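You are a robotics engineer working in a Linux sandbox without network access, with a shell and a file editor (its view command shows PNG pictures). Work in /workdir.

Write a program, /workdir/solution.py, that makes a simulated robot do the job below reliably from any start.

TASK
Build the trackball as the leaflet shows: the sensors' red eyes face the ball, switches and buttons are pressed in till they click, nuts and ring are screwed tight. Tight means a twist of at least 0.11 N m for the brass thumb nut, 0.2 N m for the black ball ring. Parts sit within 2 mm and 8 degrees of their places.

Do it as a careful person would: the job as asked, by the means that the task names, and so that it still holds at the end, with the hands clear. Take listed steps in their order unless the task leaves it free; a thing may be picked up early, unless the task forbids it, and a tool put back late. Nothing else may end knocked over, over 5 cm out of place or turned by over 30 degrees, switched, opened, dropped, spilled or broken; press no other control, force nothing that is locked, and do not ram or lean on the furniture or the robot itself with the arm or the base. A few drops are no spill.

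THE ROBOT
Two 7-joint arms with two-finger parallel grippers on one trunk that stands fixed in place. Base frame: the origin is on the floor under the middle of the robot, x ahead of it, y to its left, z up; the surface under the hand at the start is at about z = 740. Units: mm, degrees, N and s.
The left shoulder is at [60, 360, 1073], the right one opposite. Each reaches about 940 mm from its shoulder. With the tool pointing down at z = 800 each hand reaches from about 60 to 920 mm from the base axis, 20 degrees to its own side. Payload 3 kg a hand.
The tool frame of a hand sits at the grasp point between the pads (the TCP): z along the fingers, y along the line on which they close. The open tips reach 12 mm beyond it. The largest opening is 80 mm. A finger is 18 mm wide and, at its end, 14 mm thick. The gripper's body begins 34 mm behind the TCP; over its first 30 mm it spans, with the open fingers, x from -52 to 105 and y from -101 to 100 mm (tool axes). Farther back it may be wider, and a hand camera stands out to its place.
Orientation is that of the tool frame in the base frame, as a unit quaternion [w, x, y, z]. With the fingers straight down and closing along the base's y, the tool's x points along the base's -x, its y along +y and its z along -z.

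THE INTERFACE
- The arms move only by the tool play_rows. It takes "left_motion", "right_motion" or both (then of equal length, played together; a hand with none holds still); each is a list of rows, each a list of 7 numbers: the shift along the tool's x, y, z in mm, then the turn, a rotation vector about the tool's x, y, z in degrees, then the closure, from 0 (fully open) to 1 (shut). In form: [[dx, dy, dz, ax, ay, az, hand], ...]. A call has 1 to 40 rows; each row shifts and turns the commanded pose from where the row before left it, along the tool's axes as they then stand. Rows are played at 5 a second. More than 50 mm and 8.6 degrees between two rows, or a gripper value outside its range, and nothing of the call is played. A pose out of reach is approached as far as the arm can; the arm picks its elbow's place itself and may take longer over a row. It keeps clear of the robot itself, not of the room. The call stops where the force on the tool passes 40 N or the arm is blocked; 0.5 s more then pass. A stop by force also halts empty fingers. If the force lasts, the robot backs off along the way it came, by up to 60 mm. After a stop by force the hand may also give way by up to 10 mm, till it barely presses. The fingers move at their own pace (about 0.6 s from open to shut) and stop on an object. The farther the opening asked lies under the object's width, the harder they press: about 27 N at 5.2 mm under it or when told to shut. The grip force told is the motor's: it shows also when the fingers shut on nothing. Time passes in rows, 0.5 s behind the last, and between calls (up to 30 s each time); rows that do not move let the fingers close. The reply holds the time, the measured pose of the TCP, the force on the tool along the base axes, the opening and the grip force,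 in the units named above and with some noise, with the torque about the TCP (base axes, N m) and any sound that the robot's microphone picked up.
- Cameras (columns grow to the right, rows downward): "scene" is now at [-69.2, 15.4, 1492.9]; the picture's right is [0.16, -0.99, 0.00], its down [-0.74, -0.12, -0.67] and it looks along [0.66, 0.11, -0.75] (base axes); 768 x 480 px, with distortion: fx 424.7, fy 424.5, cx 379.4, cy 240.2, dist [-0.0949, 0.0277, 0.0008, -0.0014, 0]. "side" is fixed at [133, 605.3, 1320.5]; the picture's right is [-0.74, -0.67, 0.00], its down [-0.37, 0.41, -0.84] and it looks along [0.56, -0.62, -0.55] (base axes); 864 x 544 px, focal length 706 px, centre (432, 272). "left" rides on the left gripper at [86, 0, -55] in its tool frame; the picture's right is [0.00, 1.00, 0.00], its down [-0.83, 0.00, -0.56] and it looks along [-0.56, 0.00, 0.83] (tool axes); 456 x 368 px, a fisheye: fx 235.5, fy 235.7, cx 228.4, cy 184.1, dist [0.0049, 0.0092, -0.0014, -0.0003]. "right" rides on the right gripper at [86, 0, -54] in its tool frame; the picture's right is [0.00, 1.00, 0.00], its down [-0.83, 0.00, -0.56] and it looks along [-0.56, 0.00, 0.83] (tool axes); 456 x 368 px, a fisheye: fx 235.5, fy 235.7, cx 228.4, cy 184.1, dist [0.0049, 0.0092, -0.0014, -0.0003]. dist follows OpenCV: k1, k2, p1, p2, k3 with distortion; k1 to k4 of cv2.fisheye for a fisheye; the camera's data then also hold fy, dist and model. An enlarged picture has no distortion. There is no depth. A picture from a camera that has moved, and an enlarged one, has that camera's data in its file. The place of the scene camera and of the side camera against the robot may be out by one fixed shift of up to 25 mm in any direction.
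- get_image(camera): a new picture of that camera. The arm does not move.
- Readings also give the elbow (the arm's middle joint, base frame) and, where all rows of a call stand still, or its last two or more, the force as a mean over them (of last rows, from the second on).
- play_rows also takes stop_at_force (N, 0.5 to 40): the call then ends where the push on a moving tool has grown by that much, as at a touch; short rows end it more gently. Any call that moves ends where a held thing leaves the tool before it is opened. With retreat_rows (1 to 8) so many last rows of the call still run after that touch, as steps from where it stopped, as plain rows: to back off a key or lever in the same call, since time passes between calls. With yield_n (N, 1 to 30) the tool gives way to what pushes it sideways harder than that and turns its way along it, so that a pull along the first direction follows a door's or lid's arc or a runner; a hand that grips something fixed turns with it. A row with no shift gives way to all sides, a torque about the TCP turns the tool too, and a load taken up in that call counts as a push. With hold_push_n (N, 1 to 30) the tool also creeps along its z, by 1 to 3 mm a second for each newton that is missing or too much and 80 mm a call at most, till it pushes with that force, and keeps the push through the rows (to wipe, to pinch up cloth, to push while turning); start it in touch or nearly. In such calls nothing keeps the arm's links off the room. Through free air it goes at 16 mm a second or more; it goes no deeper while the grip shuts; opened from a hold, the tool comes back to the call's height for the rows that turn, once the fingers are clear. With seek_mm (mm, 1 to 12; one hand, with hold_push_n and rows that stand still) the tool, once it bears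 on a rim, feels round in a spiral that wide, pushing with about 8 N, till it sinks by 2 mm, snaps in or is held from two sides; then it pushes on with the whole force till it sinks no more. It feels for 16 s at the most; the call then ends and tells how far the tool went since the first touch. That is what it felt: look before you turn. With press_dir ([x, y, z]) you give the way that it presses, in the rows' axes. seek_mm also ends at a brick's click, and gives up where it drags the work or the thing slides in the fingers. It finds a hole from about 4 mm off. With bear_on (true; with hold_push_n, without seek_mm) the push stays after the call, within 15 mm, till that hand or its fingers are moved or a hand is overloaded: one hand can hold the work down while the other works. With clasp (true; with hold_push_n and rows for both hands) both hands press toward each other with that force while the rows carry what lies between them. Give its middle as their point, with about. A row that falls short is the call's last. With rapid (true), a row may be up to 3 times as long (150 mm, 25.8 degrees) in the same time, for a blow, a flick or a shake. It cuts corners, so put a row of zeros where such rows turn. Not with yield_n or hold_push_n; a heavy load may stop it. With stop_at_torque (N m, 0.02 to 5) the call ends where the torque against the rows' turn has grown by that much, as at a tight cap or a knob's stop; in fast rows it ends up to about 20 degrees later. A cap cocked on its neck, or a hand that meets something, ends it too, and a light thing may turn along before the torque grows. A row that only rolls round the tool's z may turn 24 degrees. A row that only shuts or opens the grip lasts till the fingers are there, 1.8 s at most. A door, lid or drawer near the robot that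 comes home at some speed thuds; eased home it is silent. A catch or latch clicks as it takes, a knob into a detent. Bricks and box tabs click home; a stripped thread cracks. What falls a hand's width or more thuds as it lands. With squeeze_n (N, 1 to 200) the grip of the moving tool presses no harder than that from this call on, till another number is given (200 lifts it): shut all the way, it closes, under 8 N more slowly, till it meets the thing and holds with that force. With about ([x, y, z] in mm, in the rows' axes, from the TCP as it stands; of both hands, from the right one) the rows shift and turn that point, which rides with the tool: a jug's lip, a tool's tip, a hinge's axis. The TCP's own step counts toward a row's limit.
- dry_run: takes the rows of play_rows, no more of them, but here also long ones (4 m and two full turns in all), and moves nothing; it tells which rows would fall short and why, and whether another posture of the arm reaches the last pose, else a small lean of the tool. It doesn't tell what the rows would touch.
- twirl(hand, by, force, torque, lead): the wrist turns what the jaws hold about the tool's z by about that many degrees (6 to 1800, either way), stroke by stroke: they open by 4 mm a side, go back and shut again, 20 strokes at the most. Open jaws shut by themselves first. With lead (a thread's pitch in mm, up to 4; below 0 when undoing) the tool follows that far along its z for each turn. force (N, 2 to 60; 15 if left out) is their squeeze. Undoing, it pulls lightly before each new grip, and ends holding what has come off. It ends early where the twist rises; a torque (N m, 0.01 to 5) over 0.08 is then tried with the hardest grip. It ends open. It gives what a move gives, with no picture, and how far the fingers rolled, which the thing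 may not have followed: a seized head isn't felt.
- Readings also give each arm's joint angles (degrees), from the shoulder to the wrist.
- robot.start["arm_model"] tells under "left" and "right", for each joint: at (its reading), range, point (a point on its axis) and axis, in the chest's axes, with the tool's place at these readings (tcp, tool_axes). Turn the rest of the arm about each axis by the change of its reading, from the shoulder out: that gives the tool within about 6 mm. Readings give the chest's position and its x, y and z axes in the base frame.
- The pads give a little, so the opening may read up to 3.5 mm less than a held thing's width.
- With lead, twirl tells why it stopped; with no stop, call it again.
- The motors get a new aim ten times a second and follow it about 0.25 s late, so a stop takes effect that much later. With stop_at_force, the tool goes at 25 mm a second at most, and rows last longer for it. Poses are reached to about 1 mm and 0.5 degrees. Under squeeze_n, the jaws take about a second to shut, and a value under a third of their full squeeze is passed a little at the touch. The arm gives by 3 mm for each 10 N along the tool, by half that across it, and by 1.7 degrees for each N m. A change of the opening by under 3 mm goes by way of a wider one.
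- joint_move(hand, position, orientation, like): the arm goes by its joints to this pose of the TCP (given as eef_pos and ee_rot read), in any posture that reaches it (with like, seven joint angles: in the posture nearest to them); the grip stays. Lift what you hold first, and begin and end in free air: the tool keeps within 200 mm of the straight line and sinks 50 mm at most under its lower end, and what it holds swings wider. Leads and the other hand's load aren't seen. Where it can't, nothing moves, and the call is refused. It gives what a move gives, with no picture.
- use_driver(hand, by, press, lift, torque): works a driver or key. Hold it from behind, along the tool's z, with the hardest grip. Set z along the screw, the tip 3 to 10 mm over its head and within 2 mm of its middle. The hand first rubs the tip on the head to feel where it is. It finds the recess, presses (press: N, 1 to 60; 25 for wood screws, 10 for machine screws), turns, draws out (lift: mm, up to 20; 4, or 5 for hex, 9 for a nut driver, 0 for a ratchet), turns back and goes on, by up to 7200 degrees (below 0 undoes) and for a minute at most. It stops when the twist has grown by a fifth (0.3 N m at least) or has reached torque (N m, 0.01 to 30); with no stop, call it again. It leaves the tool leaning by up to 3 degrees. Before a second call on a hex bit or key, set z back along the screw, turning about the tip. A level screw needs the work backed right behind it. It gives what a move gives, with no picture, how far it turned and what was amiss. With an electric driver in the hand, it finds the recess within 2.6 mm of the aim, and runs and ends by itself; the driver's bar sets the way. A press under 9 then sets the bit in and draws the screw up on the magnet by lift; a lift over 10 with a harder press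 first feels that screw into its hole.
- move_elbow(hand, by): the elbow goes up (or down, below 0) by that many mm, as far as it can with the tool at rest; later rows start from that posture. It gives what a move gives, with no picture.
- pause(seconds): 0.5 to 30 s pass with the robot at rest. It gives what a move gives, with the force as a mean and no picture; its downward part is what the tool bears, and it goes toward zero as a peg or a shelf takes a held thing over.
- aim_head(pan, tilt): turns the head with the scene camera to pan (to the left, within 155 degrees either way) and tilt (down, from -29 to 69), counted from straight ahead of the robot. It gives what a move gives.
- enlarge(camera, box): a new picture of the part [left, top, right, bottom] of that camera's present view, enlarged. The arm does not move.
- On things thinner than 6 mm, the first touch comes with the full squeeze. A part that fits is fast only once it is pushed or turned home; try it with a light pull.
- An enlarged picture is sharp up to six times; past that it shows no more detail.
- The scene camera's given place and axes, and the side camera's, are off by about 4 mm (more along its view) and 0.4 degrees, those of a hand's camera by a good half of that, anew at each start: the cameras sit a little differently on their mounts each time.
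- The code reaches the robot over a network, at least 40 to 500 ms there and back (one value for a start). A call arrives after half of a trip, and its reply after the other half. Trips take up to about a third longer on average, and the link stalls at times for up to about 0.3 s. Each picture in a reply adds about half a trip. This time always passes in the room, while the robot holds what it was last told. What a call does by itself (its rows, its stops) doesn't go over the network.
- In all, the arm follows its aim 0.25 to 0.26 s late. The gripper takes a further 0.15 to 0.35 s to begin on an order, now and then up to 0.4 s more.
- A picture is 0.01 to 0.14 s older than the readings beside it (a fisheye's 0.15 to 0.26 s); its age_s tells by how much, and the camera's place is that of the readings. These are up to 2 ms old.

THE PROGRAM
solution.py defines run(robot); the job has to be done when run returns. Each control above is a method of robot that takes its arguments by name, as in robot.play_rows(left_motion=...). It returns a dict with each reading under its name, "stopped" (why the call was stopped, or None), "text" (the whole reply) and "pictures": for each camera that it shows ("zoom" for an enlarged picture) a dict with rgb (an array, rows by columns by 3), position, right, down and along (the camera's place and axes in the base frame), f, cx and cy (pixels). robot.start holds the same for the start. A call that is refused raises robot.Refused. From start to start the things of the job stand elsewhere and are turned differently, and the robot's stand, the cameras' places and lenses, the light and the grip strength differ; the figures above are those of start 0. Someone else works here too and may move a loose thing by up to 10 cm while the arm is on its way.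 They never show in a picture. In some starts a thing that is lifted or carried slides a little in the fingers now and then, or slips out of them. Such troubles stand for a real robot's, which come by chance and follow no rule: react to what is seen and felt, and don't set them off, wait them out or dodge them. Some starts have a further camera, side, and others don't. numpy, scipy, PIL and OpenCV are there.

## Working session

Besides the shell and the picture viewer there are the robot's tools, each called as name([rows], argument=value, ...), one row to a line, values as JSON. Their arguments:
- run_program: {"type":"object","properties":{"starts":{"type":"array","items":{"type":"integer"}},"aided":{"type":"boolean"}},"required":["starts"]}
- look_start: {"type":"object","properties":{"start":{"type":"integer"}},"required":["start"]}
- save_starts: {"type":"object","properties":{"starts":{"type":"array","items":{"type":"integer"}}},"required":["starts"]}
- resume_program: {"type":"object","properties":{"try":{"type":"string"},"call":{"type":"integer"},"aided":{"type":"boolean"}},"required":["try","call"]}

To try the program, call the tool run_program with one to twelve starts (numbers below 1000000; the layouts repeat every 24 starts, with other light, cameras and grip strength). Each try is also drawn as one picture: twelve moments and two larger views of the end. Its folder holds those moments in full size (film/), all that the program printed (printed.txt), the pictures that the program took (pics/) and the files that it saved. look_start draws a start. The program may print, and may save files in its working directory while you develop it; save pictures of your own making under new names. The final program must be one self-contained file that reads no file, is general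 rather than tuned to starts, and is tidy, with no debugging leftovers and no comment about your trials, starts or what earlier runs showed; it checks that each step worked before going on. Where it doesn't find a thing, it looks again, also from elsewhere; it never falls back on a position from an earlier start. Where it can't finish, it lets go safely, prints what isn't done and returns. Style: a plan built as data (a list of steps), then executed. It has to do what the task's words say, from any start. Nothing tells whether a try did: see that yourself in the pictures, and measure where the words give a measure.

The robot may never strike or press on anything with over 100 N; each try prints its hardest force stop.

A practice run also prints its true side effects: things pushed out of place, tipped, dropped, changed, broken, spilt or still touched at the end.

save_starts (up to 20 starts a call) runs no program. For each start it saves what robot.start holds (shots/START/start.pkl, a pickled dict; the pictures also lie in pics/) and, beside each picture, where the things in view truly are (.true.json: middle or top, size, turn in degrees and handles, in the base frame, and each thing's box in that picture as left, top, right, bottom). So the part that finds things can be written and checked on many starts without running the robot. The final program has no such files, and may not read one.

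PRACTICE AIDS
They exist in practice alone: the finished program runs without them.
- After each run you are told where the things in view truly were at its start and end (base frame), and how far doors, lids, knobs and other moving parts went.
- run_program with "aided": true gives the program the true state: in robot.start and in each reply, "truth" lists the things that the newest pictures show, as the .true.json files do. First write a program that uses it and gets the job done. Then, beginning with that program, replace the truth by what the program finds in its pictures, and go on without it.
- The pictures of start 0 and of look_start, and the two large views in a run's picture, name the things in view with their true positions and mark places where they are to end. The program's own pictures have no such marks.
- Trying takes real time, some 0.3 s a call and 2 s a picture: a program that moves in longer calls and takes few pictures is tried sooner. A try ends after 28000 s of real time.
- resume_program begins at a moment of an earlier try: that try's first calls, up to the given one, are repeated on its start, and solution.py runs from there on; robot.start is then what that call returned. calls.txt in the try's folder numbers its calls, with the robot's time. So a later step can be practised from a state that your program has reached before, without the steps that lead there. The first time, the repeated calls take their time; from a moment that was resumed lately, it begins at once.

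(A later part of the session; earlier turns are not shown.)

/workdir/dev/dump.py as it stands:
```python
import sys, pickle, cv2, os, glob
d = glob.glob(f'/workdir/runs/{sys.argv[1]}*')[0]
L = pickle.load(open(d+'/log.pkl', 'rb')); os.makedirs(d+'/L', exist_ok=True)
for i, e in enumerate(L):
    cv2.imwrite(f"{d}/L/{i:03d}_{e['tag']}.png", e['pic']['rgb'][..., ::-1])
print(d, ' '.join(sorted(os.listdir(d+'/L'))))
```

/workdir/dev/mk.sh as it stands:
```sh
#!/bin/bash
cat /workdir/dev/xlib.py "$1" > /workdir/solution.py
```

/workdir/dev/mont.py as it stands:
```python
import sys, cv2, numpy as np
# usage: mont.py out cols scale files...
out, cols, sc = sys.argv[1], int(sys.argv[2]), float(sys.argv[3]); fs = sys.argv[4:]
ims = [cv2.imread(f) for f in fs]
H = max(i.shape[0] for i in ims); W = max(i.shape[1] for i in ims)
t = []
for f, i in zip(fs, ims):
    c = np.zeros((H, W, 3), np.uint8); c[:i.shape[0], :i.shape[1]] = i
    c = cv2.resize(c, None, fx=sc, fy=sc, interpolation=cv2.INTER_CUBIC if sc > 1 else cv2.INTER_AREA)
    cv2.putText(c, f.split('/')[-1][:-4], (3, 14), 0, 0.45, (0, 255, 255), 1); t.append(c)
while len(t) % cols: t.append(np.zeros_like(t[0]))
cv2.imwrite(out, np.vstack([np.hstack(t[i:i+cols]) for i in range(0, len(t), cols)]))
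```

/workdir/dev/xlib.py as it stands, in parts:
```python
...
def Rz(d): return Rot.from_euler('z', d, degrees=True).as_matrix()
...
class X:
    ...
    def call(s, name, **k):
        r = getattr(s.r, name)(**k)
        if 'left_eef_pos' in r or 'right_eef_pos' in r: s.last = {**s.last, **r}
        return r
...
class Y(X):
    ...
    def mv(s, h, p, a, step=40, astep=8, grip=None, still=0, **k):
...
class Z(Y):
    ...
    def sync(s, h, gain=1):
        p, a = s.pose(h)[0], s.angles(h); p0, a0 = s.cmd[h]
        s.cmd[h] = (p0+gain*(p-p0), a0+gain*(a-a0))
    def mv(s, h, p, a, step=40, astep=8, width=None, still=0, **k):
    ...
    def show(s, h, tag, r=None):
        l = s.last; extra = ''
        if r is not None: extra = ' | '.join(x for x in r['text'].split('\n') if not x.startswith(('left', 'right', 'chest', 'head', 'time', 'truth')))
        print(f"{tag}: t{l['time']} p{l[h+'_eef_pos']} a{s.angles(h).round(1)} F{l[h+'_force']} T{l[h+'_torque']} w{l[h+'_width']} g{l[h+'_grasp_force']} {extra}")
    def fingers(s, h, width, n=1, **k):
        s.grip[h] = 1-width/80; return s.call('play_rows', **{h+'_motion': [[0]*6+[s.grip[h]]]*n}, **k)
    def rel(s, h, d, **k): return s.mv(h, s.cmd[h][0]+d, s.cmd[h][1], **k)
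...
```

```bash
cd /workdir; cat runs/014_start0/printed.txt | cut -c1-260; python dev/dump.py 014_start0;  python dev/mont.py /tmp/m.png 4 0.8 runs/014_start0/L/*.png
```

```text
ring down: t807.8 p[760.3, -166.0, 760.0] a[0. 0. 0.] F[1.1, -0.5, -0.6] T[0.02, -0.01, 0.02] w73.5 g0.0 
ring shut: t809.6 p[760.2, -166.0, 760.0] a[0. 0. 0.] F[0.4, -0.1, 0.1] T[0.03, 0.03, -0.01] w57.4 g27.0 
   hover err [-0.3  -0.15 -0.5   0.04  0.21  0.15]
   STOP stopped in row 11 (right hand): the force on the tool change
ring in (aim z 798.1): t823.8 p[657.8, 18.1, 799.8] a[200.    0.1   0.1] F[0.4, -0.6, -0.1] T[-0.09, 0.01, 0.0] w57.4 g27.3 stopped in row 11 (right hand): the force on the tool changed by as much as was asked; the commanded pose now lies on the row's line, as
[([658.0, 18.0, 792.0], 110.0), ([631.0, 18.0, 769.0], -89.0)]
stroke0: t829.5 p[657.9, 18.2, 798.5] a[-70.   -0.    0.2] F[-2.6, -1.7, 3.5] T[-0.03, 0.06, 0.0] w57.4 g26.8 
[([658.0, 18.0, 791.0], -160.0), ([631.0, 18.0, 769.0], -89.0)]
stroke1: t847.4 p[658.0, 17.5, 798.5] a[-52.   -0.1  -0.1] F[-1.5, 0.1, 0.9] T[0.0, -0.02, 0.02] w57.4 g26.9 stopped in row 18 (right hand): the torque grew by the amount asked; the commanded pose is now the measured one
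[([658.0, 18.0, 790.0], -52.0), ([632.0, 18.0, 769.0], -89.0)]
tq0.15: t857.0 p[658.8, 18.1, 798.1] a[19.2 -0.2 -0.2] F[1.3, 1.7, 0.2] T[-0.09, -0.08, -0.09] w57.6 g26.5 stopped in row 2 (right hand): the torque grew by the amount asked; the commanded pose is now the measured one
[([658.0, 18.0, 790.0], -52.0), ([632.0, 18.0, 769.0], -89.0)]
tq0.2: t865.0 p[659.5, 18.3, 799.4] a[15.4  0.   0. ] F[-1.0, -0.7, 0.7] T[-0.06, -0.05, -0.23] w57.5 g26.3 stopped in row 3 (right hand): the torque grew by the amount asked; the commanded pose is now the measured one
[([658.0, 18.0, 790.0], -54.0), ([632.0, 18.0, 769.0], -89.0)]
tq0.25: t873.2 p[659.7, 18.4, 798.9] a[16.4 -0.1 -0. ] F[-0.2, 0.2, 0.6] T[-0.04, -0.04, -0.2] w57.8 g26.8 stopped in row 3 (right hand): the torque grew by the amount asked; the commanded pose is now the measured one
[([658.0, 18.0, 790.0], -58.0), ([632.0, 18.0, 769.0], -89.0)]
tq0.3: t881.6 p[659.9, 18.4, 799.3] a[16.4 -0.2 -0. ] F[-1.0, -0.1, 1.4] T[-0.01, -0.02, -0.24] w58.0 g26.9 stopped in row 3 (right hand): the torque grew by the amount asked; the commanded pose is now the measured one
[([659.0, 18.0, 790.0], -61.0), ([632.0, 18.0, 769.0], -89.0)]
tq0.35: t890.6 p[659.9, 18.1, 799.1] a[11.9 -0.1 -0. ] F[-0.1, 0.9, 0.0] T[0.0, -0.01, -0.17] w57.9 g26.6 stopped in row 4 (right hand): the torque grew by the amount asked; the commanded pose is now the measured one
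[([659.0, 18.0, 790.0], -70.0), ([632.0, 18.0, 769.0], -89.0)]
ring open: t892.3 p[660.0, 18.2, 798.5] a[11.9 -0.1 -0. ] F[-0.3, 0.4, -0.5] T[-0.01, 0.03, 0.0] w62.0 g0.0 
button0 down: t905.2 p[396.1, 169.2, 759.9] a[-0.3  0.1  0.1] F[-0.1, 0.5, 0.2] T[-0.01, -0.05, 0.01] w41.8 g0.1 
button0 shut: t907.0 p[396.5, 169.4, 760.0] a[-0.3 -0.1 -0.3] F[0.5, 0.7, 0.3] T[0.01, 0.01, -0.02] w26.7 g27.2 
   hover err [-0.43  0.09 -0.2   0.11 -0.    0.11]
   STOP stopped in row 10 (left hand): the force on the tool changed
button0 in (aim z 797.8): t916.8 p[598.9, -13.4, 801.9] a[ 0.2 -0.1  0.2] F[-1.5, -0.6, 1.3] T[0.05, 0.0, -0.01] w26.7 g27.0 stopped in row 10 (left hand): the force on the tool changed by as much as was asked; the commanded pose now lies on the row's line, as
button0 open: t918.1 p[598.7, -12.5, 801.8] a[ 0.2 -0.2 -0.1] F[0.3, 1.8, 2.0] T[0.03, 0.03, 0.0] w36.1 g0.3 
button1 down: t927.3 p[499.3, 286.1, 760.1] a[0.1 0.2 0.1] F[-0.1, -0.2, 0.1] T[-0.02, -0.02, -0.01] w41.7 g0.0 
button1 shut: t929.1 p[499.3, 286.0, 760.0] a[0.1 0.2 0.1] F[-0.2, -0.6, 0.2] T[-0.02, 0.01, 0.05] w26.6 g26.6 
   hover err [-0.58  0.9  -0.3  -0.23 -0.11 -0.11]
button1 in (aim z 797.8): t938.6 p[599.0, 47.2, 801.5] a[-0.1 -0.3 -0.8] F[0.8, 2.1, 13.2] T[-0.3, 0.09, -0.03] w26.6 g26.7 
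button1 open: t940.4 p[599.0, 47.2, 801.6] a[-0.2 -0.3 -0.9] F[-0.2, 0.1, 1.4] T[-0.03, 0.0, -0.05] w35.6 g0.0 
/workdir/runs/014_start0 000_ring_pre.png 001_ring_held.png 002_ring_over.png 003_ring_done.png 004_button0_pre.png 005_button0_held.png 006_button0_over.png 007_button0_done.png 008_button1_pre.png 009_button1_held.png 010_button1_over.png 011_button1_done.png
```

View /tmp/m.png

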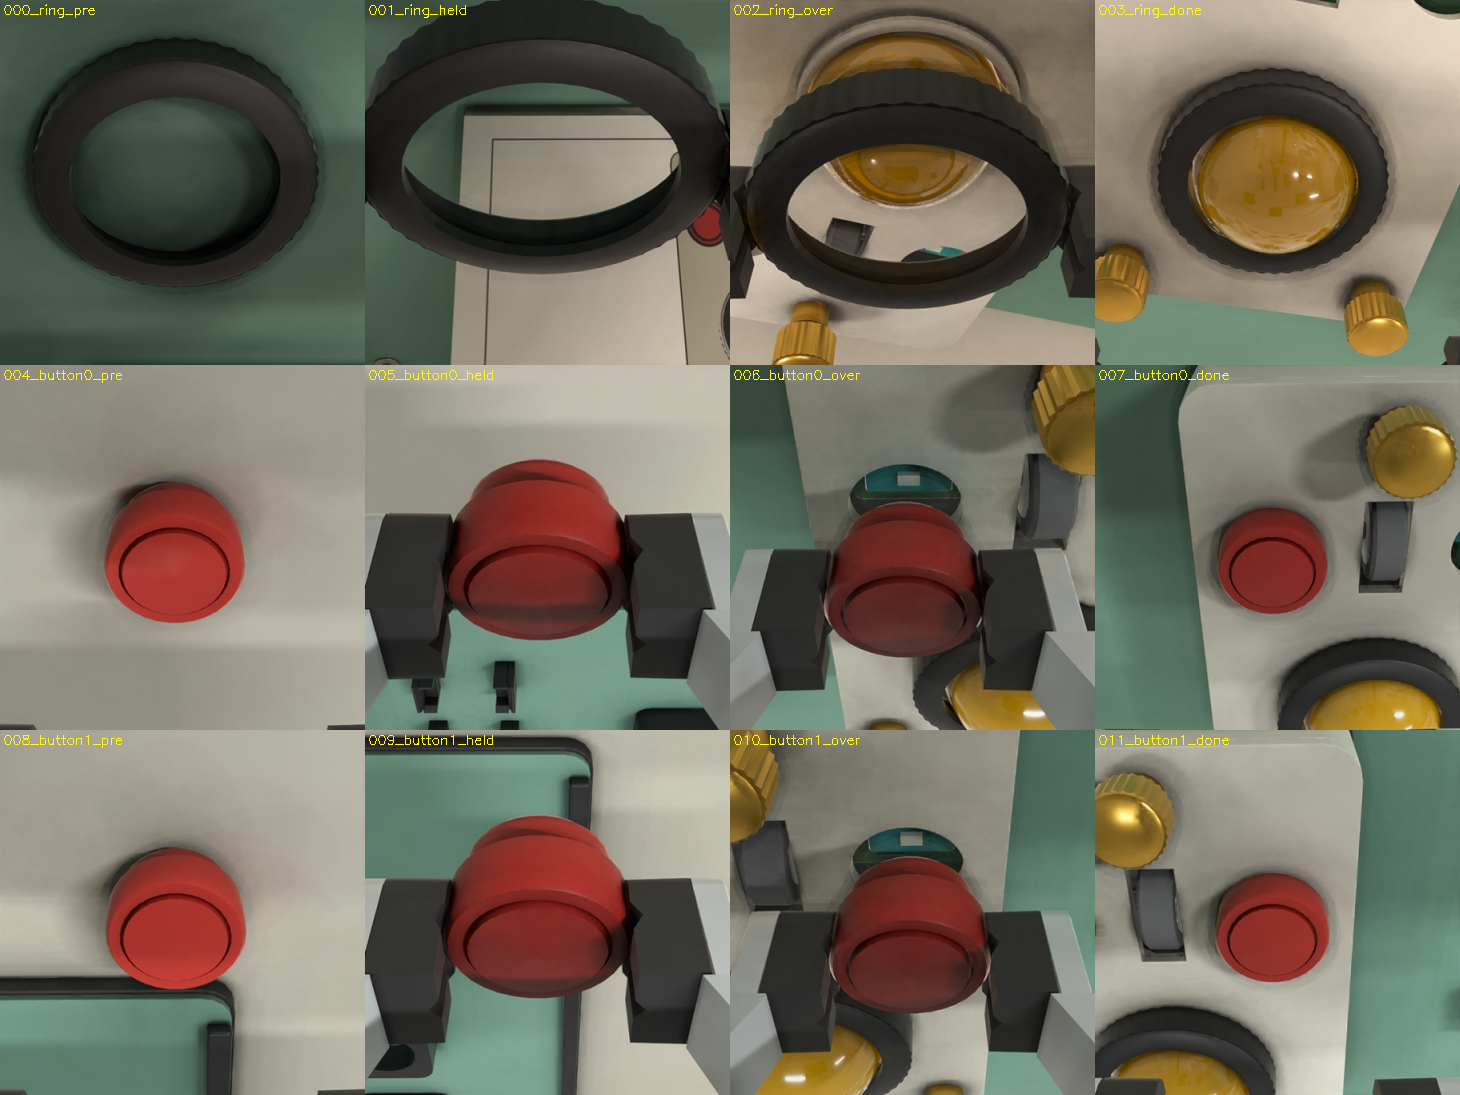

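```bash
cd /workdir
cat > dev/e12.py <<'EOF'
def truth(x, h, n):
    r = x.call('get_image', camera='side'); out = []
    for t in r.get('truth', []):
        if n in t['name'] or 'chassis' in t['name']: out.append((t['centre'], t['yaw']))
    return out
def run(robot):
    x = Z(robot); B = np.array([632.3, 17.8, 759.4]); Rb = Rz(0.7); h = 'left'
    for v in (30, -30):
        T = B+Rb@[-34, v, 37+12]
        x.mv(h, T+[0, 0, 30], [0], width=0); x.mv(h, T+[0, 0, 5], [0], step=10)
        for f in (5, 10, 15, 20, 25):
            r = x.mv(h, T-[0, 0, 12], [0], step=2, stop_at_force=f); x.show(h, f'press{f}', r); print(truth(x, h, 'button'))
            if 'snap' in r['text'] and f > 10: break
        x.rel(h, [0, 0, 30])
    C = B+Rb@[26, 0, 38.7]
    x.mv(h, C+[0, 0, 40], [20], width=66)
    for tq in (0.35, 0.4, 0.45, 0.5, 0.6, 0.8):
        x.mv(h, C+[0, 0, 20], [20]); x.mv(h, C, [20], step=8, stop_at_force=8); x.fingers(h, 0)
        r = x.call('play_rows', left_motion=[[0, 0, 0, 0, 0, 3, 1]]*14, stop_at_torque=tq, hold_push_n=12); x.show(h, f'tq{tq}', r); print(truth(x, h, 'ring')); x.sync(h)
        x.fingers(h, 62); x.rel(h, [0, 0, 20])
EOF
sh dev/mk.sh dev/e12.py; tail -1 runs/014_start0/calls.txt
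```

```text
402 943.1 s enlarge
```

resume_program(try="runs/014_start0", call=402, aided=true)

```text
start 0: the program ran to its end; ended at 1025 s after 69 calls; force stops 0; side effects: none; picture: runs/015_start0/film.png
truly, at the start (base frame, mm): steel roller middle [568.0, 138.0, 759.0], turned -90.0 degrees; steel roller middle [616.0, 138.0, 759.0], turned -90.0 degrees; steel roller middle [664.0, 138.0, 759.0], turned -90.0 degrees; blue sensor middle [745.0, -107.0, 757.0], turned -140.0 degrees; blue sensor middle [644.0, -209.0, 757.0], turned 175.0 degrees; grey scroll wheel middle [732.0, 138.0, 763.0], turned -90.0 degrees; trackball cover middle [603.0, -110.0, 762.0], turned 89.0 degrees; yellow ball middle [792.0, 195.0, 769.0], turned -137.0 degrees; teal click switch middle [495.0, 189.0, 749.0], turned -169.0 degrees; teal click switch middle [704.0, 339.0, 749.0], turned 129.0 degrees; brass thumb nut middle [566.0, 180.0, 756.0], turned 80.0 degrees; brass thumb nut middle [593.0, -210.0, 756.0], turned -56.0 degrees; brass thumb nut middle [741.0, -11.0, 756.0], turned 1.0 degrees; black ball ring middle [760.0, -166.0, 752.0], turned -90.0 degrees; red button middle [397.0, 170.0, 749.0], turned -17.0 degrees; red button middle [498.0, 286.0, 749.0], turned -108.0 degrees
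truly, at the end (base frame, mm): grey scroll wheel middle [598.0, 18.0, 776.0], turned -90.0 degrees; trackball cover middle [633.0, 18.0, 774.0], turned -89.0 degrees; yellow ball middle [658.0, 19.0, 786.0], turned -138.0 degrees; teal click switch middle [598.0, 48.0, 768.0], turned 90.0 degrees; teal click switch middle [599.0, -12.0, 769.0], turned 91.0 degrees; brass thumb nut middle [698.0, 57.0, 794.0], turned 106.0 degrees; brass thumb nut middle [565.0, 17.0, 794.0], turned -73.0 degrees; brass thumb nut middle [699.0, -19.0, 794.0], turned -11.0 degrees; black ball ring middle [659.0, 18.0, 790.0], turned -70.0 degrees; red button middle [599.0, -13.0, 786.0], turned -17.0 degrees; red button middle [598.0, 47.0, 786.0], turned -106.0 degrees; trackball chassis middle [632.0, 18.0, 769.0], turned -89.0 degrees; green work board middle [772.0, 20.0, 753.0], turned -90.0 degrees; leaflet middle [923.0, 20.0, 880.0], turned -90.0 degrees; folded teal t-shirt middle [630.0, -453.0, 769.0], turned -179.0 degrees; folded teal t-shirt middle [634.0, -459.0, 749.0], turned 179.0 degrees
s was asked; the commanded pose now lies on the row's line, as far along as the tool got
[([599.0, -13.0, 786.0], -17.0), ([598.0, 47.0, 786.0], -106.0), ([632.0, 18.0, 769.0], -89.0)]
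   STOP stopped in row 6 (left hand): the force on the tool changed 
press20: t969.8 p[599.3, -13.4, 807.5] a[-0.3  0.1 -0.1] F[-0.3, 0.9, 1.0] T[-0.01, -0.02, -0.02] w0.1 g21.0 stopped in row 6 (left hand): the force on the tool changed by as much as was asked; the commanded pose now lies on the row's line, as far along as the tool got
[([599.0, -13.0, 786.0], -17.0), ([598.0, 47.0, 786.0], -106.0), ([632.0, 18.0, 769.0], -89.0)]
press25: t972.1 p[599.4, -13.5, 807.2] a[ 0.1 -0.   0.1] F[-5.6, 3.6, 20.9] T[0.08, 0.08, -0.05] w0.1 g21.4 
[([599.0, -13.0, 786.0], -17.0), ([598.0, 47.0, 786.0], -106.0), ([632.0, 18.0, 769.0], -89.0)]
tq0.35: t980.4 p[658.8, 17.7, 797.2] a[19.3  0.5 -0. ] F[0.7, 0.3, 0.5] T[0.0, 0.01, -0.09] w57.2 g26.5 stopped in row 2 (left hand): the torque grew by the amount asked; the commanded pose is now the measured one
[([659.0, 18.0, 790.0], -70.0), ([632.0, 18.0, 769.0], -89.0)]
tq0.4: t988.6 p[658.2, 17.9, 798.4] a[19.2 -0.2 -0.2] F[1.5, 0.5, 0.5] T[-0.08, -0.02, -0.19] w57.4 g27.2 stopped in row 2 (left hand): the torque grew by the amount asked; the commanded pose is now the measured one
[([659.0, 18.0, 790.0], -70.0), ([632.0, 18.0, 769.0], -89.0)]
tq0.45: t997.1 p[658.8, 18.3, 797.9] a[19.6 -0.1 -0.1] F[-0.6, -0.4, 0.3] T[-0.04, 0.0, -0.04] w57.5 g26.7 stopped in row 2 (left hand): the torque grew by the amount asked; the commanded pose is now the measured one
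[([659.0, 18.0, 790.0], -69.0), ([632.0, 18.0, 769.0], -89.0)]
tq0.5: t1005.4 p[659.0, 18.3, 798.3] a[18.6 -0.1 -0.2] F[0.6, 0.8, 0.8] T[-0.03, -0.01, -0.09] w57.3 g26.7 stopped in row 3 (left hand): the torque grew by the amount asked; the commanded pose is now the measured one
[([659.0, 18.0, 790.0], -70.0), ([632.0, 18.0, 769.0], -89.0)]
tq0.6: t1013.4 p[658.8, 18.2, 797.7] a[18.6 -0.2 -0.2] F[-0.5, -0.7, 0.2] T[0.01, -0.03, -0.24] w57.4 g27.3 stopped in row 3 (left hand): the torque grew by the amount asked; the commanded pose is now the measured one
[([659.0, 18.0, 790.0], -70.0), ([632.0, 18.0, 769.0], -89.0)]
tq0.8: t1022.5 p[659.4, 18.2, 797.2] a[13.6 -0.1 -0. ] F[-0.3, 0.9, 0.8] T[-0.01, 0.0, -0.1] w58.0 g27.2 stopped in row 4 (left hand): the torque grew by the amount asked; the commanded pose is now the measured one
[([659.0, 18.0, 790.0], -70.0), ([632.0, 18.0, 769.0], -89.0)]
```

```bash
cd /workdir; cat runs/015_start0/printed.txt | sed 's/the force on the tool changed by as much as was asked; the commanded pose now lies on the row.s line, as far along as the tool got//' | cut -c1-260
```

```text
   STOP stopped in row 5 (left hand): the force on the tool changed 
press5: t947.8 p[598.8, 46.8, 808.6] a[ 0.2  0.  -0.1] F[0.1, -0.2, 0.7] T[0.01, 0.0, 0.01] w0.1 g21.2 stopped in row 5 (left hand): 
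[([599.0, -13.0, 787.0], -17.0), ([598.0, 47.0, 787.0], -106.0), ([632.0, 18.0, 769.0], -89.0)]
   STOP stopped in row 6 (left hand): the force on the tool changed 
press10: t950.0 p[598.3, 47.4, 807.5] a[ 0.2 -0.2 -0.2] F[-0.4, -0.4, 2.1] T[-0.02, 0.01, -0.01] w0.1 g21.1 heard: snap | stopped in row 6 (left hand): 
[([599.0, -13.0, 787.0], -17.0), ([598.0, 47.0, 786.0], -106.0), ([632.0, 18.0, 769.0], -89.0)]
   STOP stopped in row 6 (left hand): the force on the tool changed 
press15: t952.2 p[598.5, 47.0, 807.5] a[ 0.2 -0.   0.1] F[-0.6, 0.9, 1.3] T[0.0, 0.0, 0.0] w0.1 g21.0 stopped in row 6 (left hand): 
[([599.0, -13.0, 787.0], -17.0), ([598.0, 47.0, 786.0], -106.0), ([632.0, 18.0, 769.0], -89.0)]
   STOP stopped in row 6 (left hand): the force on the tool changed 
press20: t954.8 p[598.4, 47.2, 807.5] a[-0.3 -0.3 -0.1] F[-0.6, 0.1, 3.0] T[-0.01, -0.02, 0.02] w0.1 g20.9 stopped in row 6 (left hand): 
[([599.0, -13.0, 787.0], -17.0), ([598.0, 47.0, 786.0], -106.0), ([632.0, 18.0, 769.0], -89.0)]
press25: t957.1 p[598.4, 47.1, 807.2] a[-0.3  0.1 -0. ] F[-4.9, 3.3, 22.5] T[0.03, 0.07, 0.0] w0.1 g21.1 
[([599.0, -13.0, 787.0], -17.0), ([598.0, 47.0, 786.0], -106.0), ([632.0, 18.0, 769.0], -89.0)]
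   STOP stopped in row 6 (left hand): the force on the tool changed 
press5: t962.8 p[599.9, -14.0, 808.9] a[ 0.1  0.  -0.3] F[-0.7, 0.1, 0.8] T[-0.03, -0.02, -0.01] w0.1 g21.0 stopped in row 6 (left hand): 
[([599.0, -13.0, 787.0], -17.0), ([598.0, 47.0, 786.0], -106.0), ([632.0, 18.0, 769.0], -89.0)]
   STOP stopped in row 5 (left hand): the force on the tool changed 
press10: t964.9 p[599.4, -13.1, 807.5] a[ 0.2 -0.3 -0.1] F[0.4, 0.9, 1.4] T[0.01, 0.02, -0.02] w0.1 g20.7 heard: snap | stopped in row 5 (left hand): 
[([599.0, -13.0, 786.0], -17.0), ([598.0, 47.0, 786.0], -106.0), ([632.0, 18.0, 769.0], -89.0)]
   STOP stopped in row 6 (left hand): the force on the tool changed 
press15: t967.3 p[599.5, -13.5, 807.6] a[ 0.1 -0.1  0.1] F[0.4, 0.2, 1.9] T[0.01, 0.01, 0.0] w0.1 g21.2 stopped in row 6 (left hand): 
[([599.0, -13.0, 786.0], -17.0), ([598.0, 47.0, 786.0], -106.0), ([632.0, 18.0, 769.0], -89.0)]
   STOP stopped in row 6 (left hand): the force on the tool changed 
press20: t969.8 p[599.3, -13.4, 807.5] a[-0.3  0.1 -0.1] F[-0.3, 0.9, 1.0] T[-0.01, -0.02, -0.02] w0.1 g21.0 stopped in row 6 (left hand): 
[([599.0, -13.0, 786.0], -17.0), ([598.0, 47.0, 786.0], -106.0), ([632.0, 18.0, 769.0], -89.0)]
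press25: t972.1 p[599.4, -13.5, 807.2] a[ 0.1 -0.   0.1] F[-5.6, 3.6, 20.9] T[0.08, 0.08, -0.05] w0.1 g21.4 
[([599.0, -13.0, 786.0], -17.0), ([598.0, 47.0, 786.0], -106.0), ([632.0, 18.0, 769.0], -89.0)]
tq0.35: t980.4 p[658.8, 17.7, 797.2] a[19.3  0.5 -0. ] F[0.7, 0.3, 0.5] T[0.0, 0.01, -0.09] w57.2 g26.5 stopped in row 2 (left hand): the torque grew by the amount asked; the commanded pose is now the measured one
[([659.0, 18.0, 790.0], -70.0), ([632.0, 18.0, 769.0], -89.0)]
tq0.4: t988.6 p[658.2, 17.9, 798.4] a[19.2 -0.2 -0.2] F[1.5, 0.5, 0.5] T[-0.08, -0.02, -0.19] w57.4 g27.2 stopped in row 2 (left hand): the torque grew by the amount asked; the commanded pose is now the measured one
[([659.0, 18.0, 790.0], -70.0), ([632.0, 18.0, 769.0], -89.0)]
tq0.45: t997.1 p[658.8, 18.3, 797.9] a[19.6 -0.1 -0.1] F[-0.6, -0.4, 0.3] T[-0.04, 0.0, -0.04] w57.5 g26.7 stopped in row 2 (left hand): the torque grew by the amount asked; the commanded pose is now the measured one
[([659.0, 18.0, 790.0], -69.0), ([632.0, 18.0, 769.0], -89.0)]
tq0.5: t1005.4 p[659.0, 18.3, 798.3] a[18.6 -0.1 -0.2] F[0.6, 0.8, 0.8] T[-0.03, -0.01, -0.09] w57.3 g26.7 stopped in row 3 (left hand): the torque grew by the amount asked; the commanded pose is now the measured one
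[([659.0, 18.0, 790.0], -70.0), ([632.0, 18.0, 769.0], -89.0)]
tq0.6: t1013.4 p[658.8, 18.2, 797.7] a[18.6 -0.2 -0.2] F[-0.5, -0.7, 0.2] T[0.01, -0.03, -0.24] w57.4 g27.3 stopped in row 3 (left hand): the torque grew by the amount asked; the commanded pose is now the measured one
[([659.0, 18.0, 790.0], -70.0), ([632.0, 18.0, 769.0], -89.0)]
tq0.8: t1022.5 p[659.4, 18.2, 797.2] a[13.6 -0.1 -0. ] F[-0.3, 0.9, 0.8] T[-0.01, 0.0, -0.1] w58.0 g27.2 stopped in row 4 (left hand): the torque grew by the amount asked; the commanded pose is now the measured one
[([659.0, 18.0, 790.0], -70.0), ([632.0, 18.0, 769.0], -89.0)]
```

```bash
cd /workdir
cat dev/fit0.py; cat dev/fitbase.py; cat dev/fitparts.py
```

```text
from vt import *
from scipy.optimize import least_squares
def box(x0,x1,y0,y1,z0,z1): return np.array([[x,y,z] for x in (x0,x1) for y in (y0,y1) for z in (z0,z1)],float)
def lathe(prof,n=32):
    a=np.arange(n)*2*np.pi/n
    return np.vstack([np.c_[r*np.cos(a),r*np.sin(a),np.full(n,z)] for r,z in prof])
def slab(hx,hy,r,zs,n=5):
    out=[]
    for k,(sx,sy) in enumerate([(1,1),(-1,1),(-1,-1),(1,-1)]):
        a=np.radians(90*k+np.linspace(0,90,n))
        for z in zs: out.append(np.c_[sx*(hx-r)+r*np.cos(a),sy*(hy-r)+r*np.sin(a),np.full(n,z)])
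    return np.vstack(out)
def put(V,x=0,y=0,z=0,yaw=0): return V@Rz(yaw).T+[x,y,z]
def corrected(pic,Rt,c):
    Q=Rot.from_rotvec(Rt@np.radians(c[3:])).as_matrix(); q=dict(pic)
    q['position']=pic['position']+Rt@c[:3]
    for k in ('right','down','along'): q[k]=Q@pic[k]
    return q
def channels(rgb):
    f=rgb.astype(np.float32); R,G,B=f[...,0],f[...,1],f[...,2]
    return dict(white=np.minimum(R,G), green=G-(R+B)/2, dark=-G, blue=B-(R+G)/2, teal=(G+B)/2-R, red=R-G, brass=(R+G)/2-B, grey=-(G-(R+B)/2), lum=(R+G+B)/3)
def inside(hull,pts):
    a=hull; b=np.roll(hull,-1,0); t=b-a; L=np.linalg.norm(t,axis=1); ok=L>1e-6
    n=np.c_[t[ok,1],-t[ok,0]]/L[ok,None]
    return (pts@n.T-(a[ok]*n).sum(1)).max(1)
def samples(pic,solids,spacing=5,margin=2.5):
    uvs=[project(pic,V) for V,_,_ in solids]
    idx=[cv2.convexHull(u.astype(np.float32),returnPoints=False)[:,0] for u in uvs]
    hulls=[u[i] for u,i in zip(uvs,idx)]; out=[]
    for s,(V,ch,layer) in enumerate(solids):
        if ch is None: continue
        h=hulls[s]; t=np.roll(h,-1,0)-h; L=np.linalg.norm(t,axis=1); cum=np.r_[0,np.cumsum(L)]
        d=np.arange(spacing/2,cum[-1],spacing); e=np.searchsorted(cum,d)-1; f=(d-cum[e])/L[e]
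        uv=h[e]+t[e]*f[:,None]; n=np.c_[t[e,1],-t[e,0]]/L[e,None]
        H,W=pic['rgb'].shape[:2]; ok=(uv>8).all(1)&(uv<[W-9,H-9]).all(1)
        for o,(_,_,l2) in enumerate(solids):
            if o!=s and l2>=layer and ok.any(): ok&=inside(hulls[o],uv+n*margin)>(margin if l2>layer else 1.0)
        if ok.any(): out.append((s,idx[s][e][ok],np.roll(idx[s],-1)[e][ok],f[ok],uv[ok],n[ok]))
    return out
def edges(img,uv,n,reach,thr=2.0):
    t=np.arange(-reach-1,reach+1.01,0.5); tang=np.c_[-n[:,1],n[:,0]]
    pr=0
    for o in (-1.5,0,1.5):
        P=(uv[:,None]+o*tang[:,None]+t[None,:,None]*n[:,None]).astype(np.float32)-OFF
        pr=pr+cv2.remap(img,P[...,0],P[...,1],cv2.INTER_LINEAR)/3
    g=(pr[:,:-2]-pr[:,2:]); tt=t[1:-1]
    k=np.argmax(g[:,1:-1]*np.exp(-0.5*(tt[1:-1]/(0.8*reach))**2),1)+1; r=np.arange(len(k))
    for _ in range(2):
        k=np.clip(k+np.where((g[r,k+1]>g[r,k]),1,np.where(g[r,k-1]>g[r,k],-1,0)),1,g.shape[1]-2)
    a,b,c=g[r,k-1],g[r,k],g[r,k+1]; den=a-2*b+c
    sub=np.where(den<-1e-6,0.5*(a-c)/np.minimum(den,-1e-6),0)
    return tt[k]+0.5*np.clip(sub,-1,1),(b>thr)&(b>=a)&(b>=c)
OFF=np.float32(0.0)
def joint(views,model,x0,free,reaches,prior=None,verbose=True,spacing=6,thr=2.0):
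    """views: list of (camfn(x)->pic, channels); model(x)->solids in world"""
    x=dict(x0); 
    def vec(x): return np.array([x[k] for k in free],float)
    def unv(v): return {**x,**dict(zip(free,v))}
    for reach in reaches:
        S=model(x); obs=[]
        off=np.r_[0,np.cumsum([len(s[0]) for s in S])]
        for cf,ch in views:
            pic=cf(x); I=[];J=[];F=[];U=[];N=[];Q=[]
            for s,i,j,f,uv,n in samples(pic,S,spacing):
                d,ok=edges(ch[S[s][1]],uv,n,reach,thr)
                I.append(i[ok]+off[s]);J.append(j[ok]+off[s]);F.append(f[ok]);U.append((uv+n*d[:,None])[ok]);N.append(n[ok]);Q.append(np.full(ok.sum(),s))
            obs.append([np.concatenate(a) for a in (I,J,F,U,N,Q)] if I else None)
        def res(v,split=False):
            y=unv(v); V=np.vstack([s[0] for s in model(y)]); r=[]
            for (cf,_),o in zip(views,obs):
                if o is None: r.append(np.zeros(0)); continue
                I,J,F,U,N,_=o; uv=project(cf(y),V)
                r.append((((uv[I]*(1-F[:,None])+uv[J]*F[:,None])-U)*N).sum(1))
            if split: return r
            return np.concatenate(r+[[(y[k]-m)/sd for k,(m,sd) in (prior or {}).items()]])
        v=vec(x); sc=max(0.4,reach/5)
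        for it in range(4):
            r=res(v); Jm=np.stack([(res(v+1e-3*e)-r)/1e-3 for e in np.eye(len(v))],1) if it%2==0 else Jm
            w=1/(1+(r/sc)**2); v=v-np.linalg.solve((Jm.T*w)@Jm+1e-3*np.eye(len(v)),(Jm.T*w)@r)
        x=unv(v); r=res(v)
        if verbose: print(reach,len(r),'med',np.median(abs(r)).round(3),'inl',(abs(r)<1).mean().round(3))
    return x,res(v,True),obs
def draw(pic,S,scale=1):
    im=cv2.resize(pic['rgb'][...,::-1],None,fx=scale,fy=scale,interpolation=cv2.INTER_CUBIC)
    for s,i,j,f,uv,n in samples(pic,S,4):
        for p in uv: cv2.circle(im,tuple(np.round(((p-OFF+.5)*scale-.5)*16).astype(int)),12,(0,0,255),-1,cv2.LINE_AA,4)
    return im
def cal(x,h): return np.array([x[h[0]+str(i)] for i in range(6)])
def view(e,ch=None):
    h=e['cam']; Rt=q2R(e['state'][h+'_ee_rot'])
    return (lambda x:corrected(e['pic'],Rt,cal(x,h))), channels(cv2.GaussianBlur(e['pic']['rgb'].astype(np.float32),(0,0),0.7))
from fit0 import *
import json
L=load('005')
def model(x):
    S=[]
    S.append((slab(x['bx'],x['by'],x['br'],[0,-9]),'dark',0))
    S.append((put(slab(x['pcx'],x['pcy'],2,[0,0.3]),x['pcu']),'green',1))
    for sg in (1,-1):
        S.append((put(box(-x['sx'],x['sx'],-x['sy'],x['sy'],0.3,x['sh']),x['su'],sg*x['sv']),'white',2))
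        S.append((put(box(-x['fx'],x['fx'],sg*x['f0'],sg*x['f1'],0.3,x['fh']),x['fu']),'white',2))
        S.append((put(box(x['kr']-x['kx'],x['kr']+x['kx'],-x['ky'],x['ky'],0,x['kh']),x['cu'],0,0,sg*x['ka']),'white',2))
        for a in (0,120,240):
            S.append((put(box(x['rr']-x['rx'],x['rr']+x['rx'],sg*x['q2'],sg*x['q1'],0,x['rh']),x['cu'],0,0,a),'white',2))
            for q in (1,-1):
                S.append((put(box(x['rr']+q*(x['rx']-2.2),x['rr']+q*x['rx'],sg*x['q0'],sg*x['q1'],0,x['rh2']),x['cu'],0,0,a),'white',2))
            S.append((put(box(x['rr']-x['rx'],x['rr']+x['rx'],sg*x['q0'],sg*x['q1'],0,x['rf']),x['cu'],0,0,a),'white',2))
    for u,v in ((x['p0'],0),(x['p1'],x['pv']),(x['p1'],-x['pv'])):
        S.append((put(lathe([(x['pr'],0),(x['pr'],x['ph'])],24),u,v),'dark',2))
        S.append((put(lathe([(x['tr'],x['ph']),(x['tr'],x['th']-1),(x['tr']-1,x['th'])],24),u,v),'grey',3))
    return [(put(V,x['X'],x['Y'],x['Z'],x['A']),c,l) for V,c,l in S]
x=dict(X=633.5,Y=20,Z=758,A=0,bx=78,by=50,br=8,pcx=22,pcy=45,pcu=-32,sx=7.4,sy=12.4,sh=6,su=-34,sv=30,fu=-34,fx=5.4,f0=5.7,f1=14,fh=20,kr=36,kx=6.5,ky=11.5,kh=7,ka=60,cu=28,rr=18,rx=10.4,q0=11,q1=19,q2=16.7,rh=12,rh2=12,rf=4,p0=-66,p1=67,pv=39,pr=4.5,ph=22,tr=2.5,th=34)
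for h in 'lr':
    for i in range(6): x[h+str(i)]=0
C=[h+str(i) for h in 'lr' for i in range(6)]
if __name__=='__main__':
    import fit0; fit0.OFF=np.float32(sys.argv[1])
    E=[e for e in L if e['tag'][-1] in 'ab' and e['tag'][:4] in('left','righ')]
    V=[view(e) for e in E]
    x,r,o=joint(V,model,x,['X','Y','Z','A']+C,[16,12,8],spacing=12); print({k:round(float(v),2) for k,v in x.items()})
    x,r,o=joint(V,model,x,[k for k in x if k not in('rf',)],[8,6,4,3,2],spacing=10); print({k:round(float(v),2) for k,v in x.items()})
    print([(e['tag'],round(float(np.median(abs(q))),2)) for e,q in zip(E,r)])
    json.dump(x,open('/workdir/dev/base0.json','w'))
    cv2.imwrite('/workdir/pics/a.png',np.vstack([np.hstack([draw(V[i][0](x),model(x),1.15) for i in row]) for row in ((0,10,20),(1,11,21))]))
import fit0, json
from fit0 import *
fit0.OFF=np.float32(0.5)
B=json.load(open('base1.json')); C={k:B[k] for k in B if k[0] in 'lr' and k[1:].isdigit()}
C.update(l0=-0.3,l1=1.8,l2=1.8,l3=0,l4=0.03,l5=0.14,r0=0.45,r1=0.67,r2=-3.4,r3=-0.26,r4=0.06,r5=-0.04)
L=load('004'); ims=[]
def go(name,sel,model,x,free,reaches=(14,10,6,4,3,2),thr=1.0):
    E=[e for e in L if sel(e['tag'],e) and 'model' not in e['pic']]; V=[view(e) for e in E]; x={**C,**x}
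    M=lambda x:[(put(v,x['X'],x['Y'],x['Z'],x['A']),c,l) for v,c,l in model(x)]
    x,r,o=joint(V,M,x,[k for k in 'XYZA' if k in free],reaches[:2],verbose=False,thr=thr)
    x,r,o=joint(V,M,x,free,reaches[2:],verbose=False,thr=thr)
    print(name,{k:round(float(x[k]),2) for k in free},[round(float(np.median(abs(q))),2) for q in r])
    ims.extend(draw(v[0](x),M(x),0.85) for v in V[:2]); return x
ax=lambda V:V[:,[2,0,1]]
if __name__=='__main__':
  go('roller',lambda t,e:t=='rollerz',lambda x:[(ax(lathe([(x['a'],-x['c']),(x['a'],x['c'])])),'grey',0)]+[(ax(lathe([(x['b']-.6,s*x['c']),(x['b'],s*(x['c']+.6)),(x['b'],s*(x['d']-.6)),(x['b']-.6,s*x['d'])])),'grey',0) for s in (1,-1)],dict(X=664,Y=138,Z=759,A=90,a=5,b=7,c=11,d=16),list('XYZAabcd'))
  go('wheel',lambda t,e:t[:5]=='wheel',lambda x:[(ax(lathe([(x['a']-1,-x['c']),(x['a'],1-x['c']),(x['a'],x['c']-1),(x['a']-1,x['c'])])),'grey',0),(ax(lathe([(x['b'],-x['d']),(x['b'],x['d'])])),'white',0)],dict(X=732,Y=138,Z=763,A=90,a=14,b=2.2,c=4,d=11),list('XYZAabcd'))
  go('switch',lambda t,e:t=='switchz',lambda x:[(slab(x['a'],x['b'],1,[0,x['c']]),'teal',0),(box(-x['d'],x['d'],-x['e'],x['e'],x['c'],x['f']),'white',1)],dict(X=495,Y=189,Z=740,A=11,a=10,b=5,c=15.5,d=2.5,e=1.7,f=17),list('XYZAabcdef'))
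  go('sensor',lambda t,e:t=='sensorz',lambda x:[(slab(x['a'],x['b'],1,[0,x['c']]),'blue',0),(np.array([[-x['d'],x['e'],x['c']+.1],[x['d'],x['e'],x['c']+.1],[0,-x['f'],x['c']+.1]]),'white',1)],dict(X=644,Y=-209,Z=747,A=175,a=9,b=4,c=21,d=4,e=2.7,f=3),list('XYZAabcdef'))
  go('button',lambda t,e:t=='buttonz',lambda x:[(lathe([(x['a'],0),(x['a'],x['b'])]),'red',0),(lathe([(x['c'],x['b']),(x['c'],x['d']-2),(x['c']-2,x['d'])]),'red',0)],dict(X=397,Y=170,Z=740,A=0,a=12,b=7,c=14,d=18),list('XYabcd'))
  go('nut',lambda t,e:t=='nutz',lambda x:[(lathe([(x['a'],0),(x['a'],x['b'])]),'brass',0),(lathe([(x['c'],x['b']),(x['c'],17),(x['c']-1,18)]),'brass',0)],dict(X=566,Y=180,Z=747,A=0,a=5.5,b=7,c=9),list('XYabc'))
  while len(ims)%4: ims.append(ims[0]*0)
  cv2.imwrite('/workdir/pics/a.png',np.vstack([np.hstack(ims[i:i+4]) for i in range(0,len(ims),4)]))
  x=go('cover',lambda t,e:t=='coverz',lambda x:[(slab(x['a'],x['b'],x['r'],[0,x['c']]),'white',0)],dict(X=603,Y=-110,Z=747,A=179,a=79,b=51,c=25,r=9),list('XYAabcr'))
  Es=[e for e in L if e['tag']=='coverz']; out=[]
  for e in Es[1:2]:
    pic=view(e)[0](x)
    for z in (x['Z']+x['c'],): 
        q=dict(pic); T=Rz(x['A']); q['position']=T.T@(pic['position']-[x['X'],x['Y'],0])
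        for k in ('right','down','along'): q[k]=T.T@pic[k]
        q['cx']-=.5;q['cy']-=.5
        out.append(np.rot90(rectify(q,(0,0),z,84,56,9),-1))
  cv2.imwrite('/workdir/pics/b.png',np.vstack(out))
```

```bash
cd /workdir; cat dev/mont.py dev/dump.py; ls shots/1 shots/1/pics; python dev/mont.py /tmp/m.png 3 0.85 shots/{0,1,2,3,4,5,6,7,8,9,10,11}/pics/*scene.png
```

```text
import sys, cv2, numpy as np
# usage: mont.py out cols scale files...
out, cols, sc = sys.argv[1], int(sys.argv[2]), float(sys.argv[3]); fs = sys.argv[4:]
ims = [cv2.imread(f) for f in fs]
H = max(i.shape[0] for i in ims); W = max(i.shape[1] for i in ims)
t = []
for f, i in zip(fs, ims):
    c = np.zeros((H, W, 3), np.uint8); c[:i.shape[0], :i.shape[1]] = i
    c = cv2.resize(c, None, fx=sc, fy=sc, interpolation=cv2.INTER_CUBIC if sc > 1 else cv2.INTER_AREA)
    cv2.putText(c, f.split('/')[-1][:-4], (3, 14), 0, 0.45, (0, 255, 255), 1); t.append(c)
while len(t) % cols: t.append(np.zeros_like(t[0]))
cv2.imwrite(out, np.vstack([np.hstack(t[i:i+cols]) for i in range(0, len(t), cols)]))
import sys, pickle, cv2, os, glob
d = glob.glob(f'/workdir/runs/{sys.argv[1]}*')[0]
L = pickle.load(open(d+'/log.pkl', 'rb')); os.makedirs(d+'/L', exist_ok=True)
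for i, e in enumerate(L):
    cv2.imwrite(f"{d}/L/{i:03d}_{e['tag']}.png", e['pic']['rgb'][..., ::-1])
print(d, ' '.join(sorted(os.listdir(d+'/L'))))
shots/1:
pics
start.pkl

shots/1/pics:
000_left.json
000_left.png
000_left.true.json
000_right.json
000_right.png
000_right.true.json
000_scene.json
000_scene.png
000_scene.true.json
000_side.json
000_side.png
000_side.true.json
```

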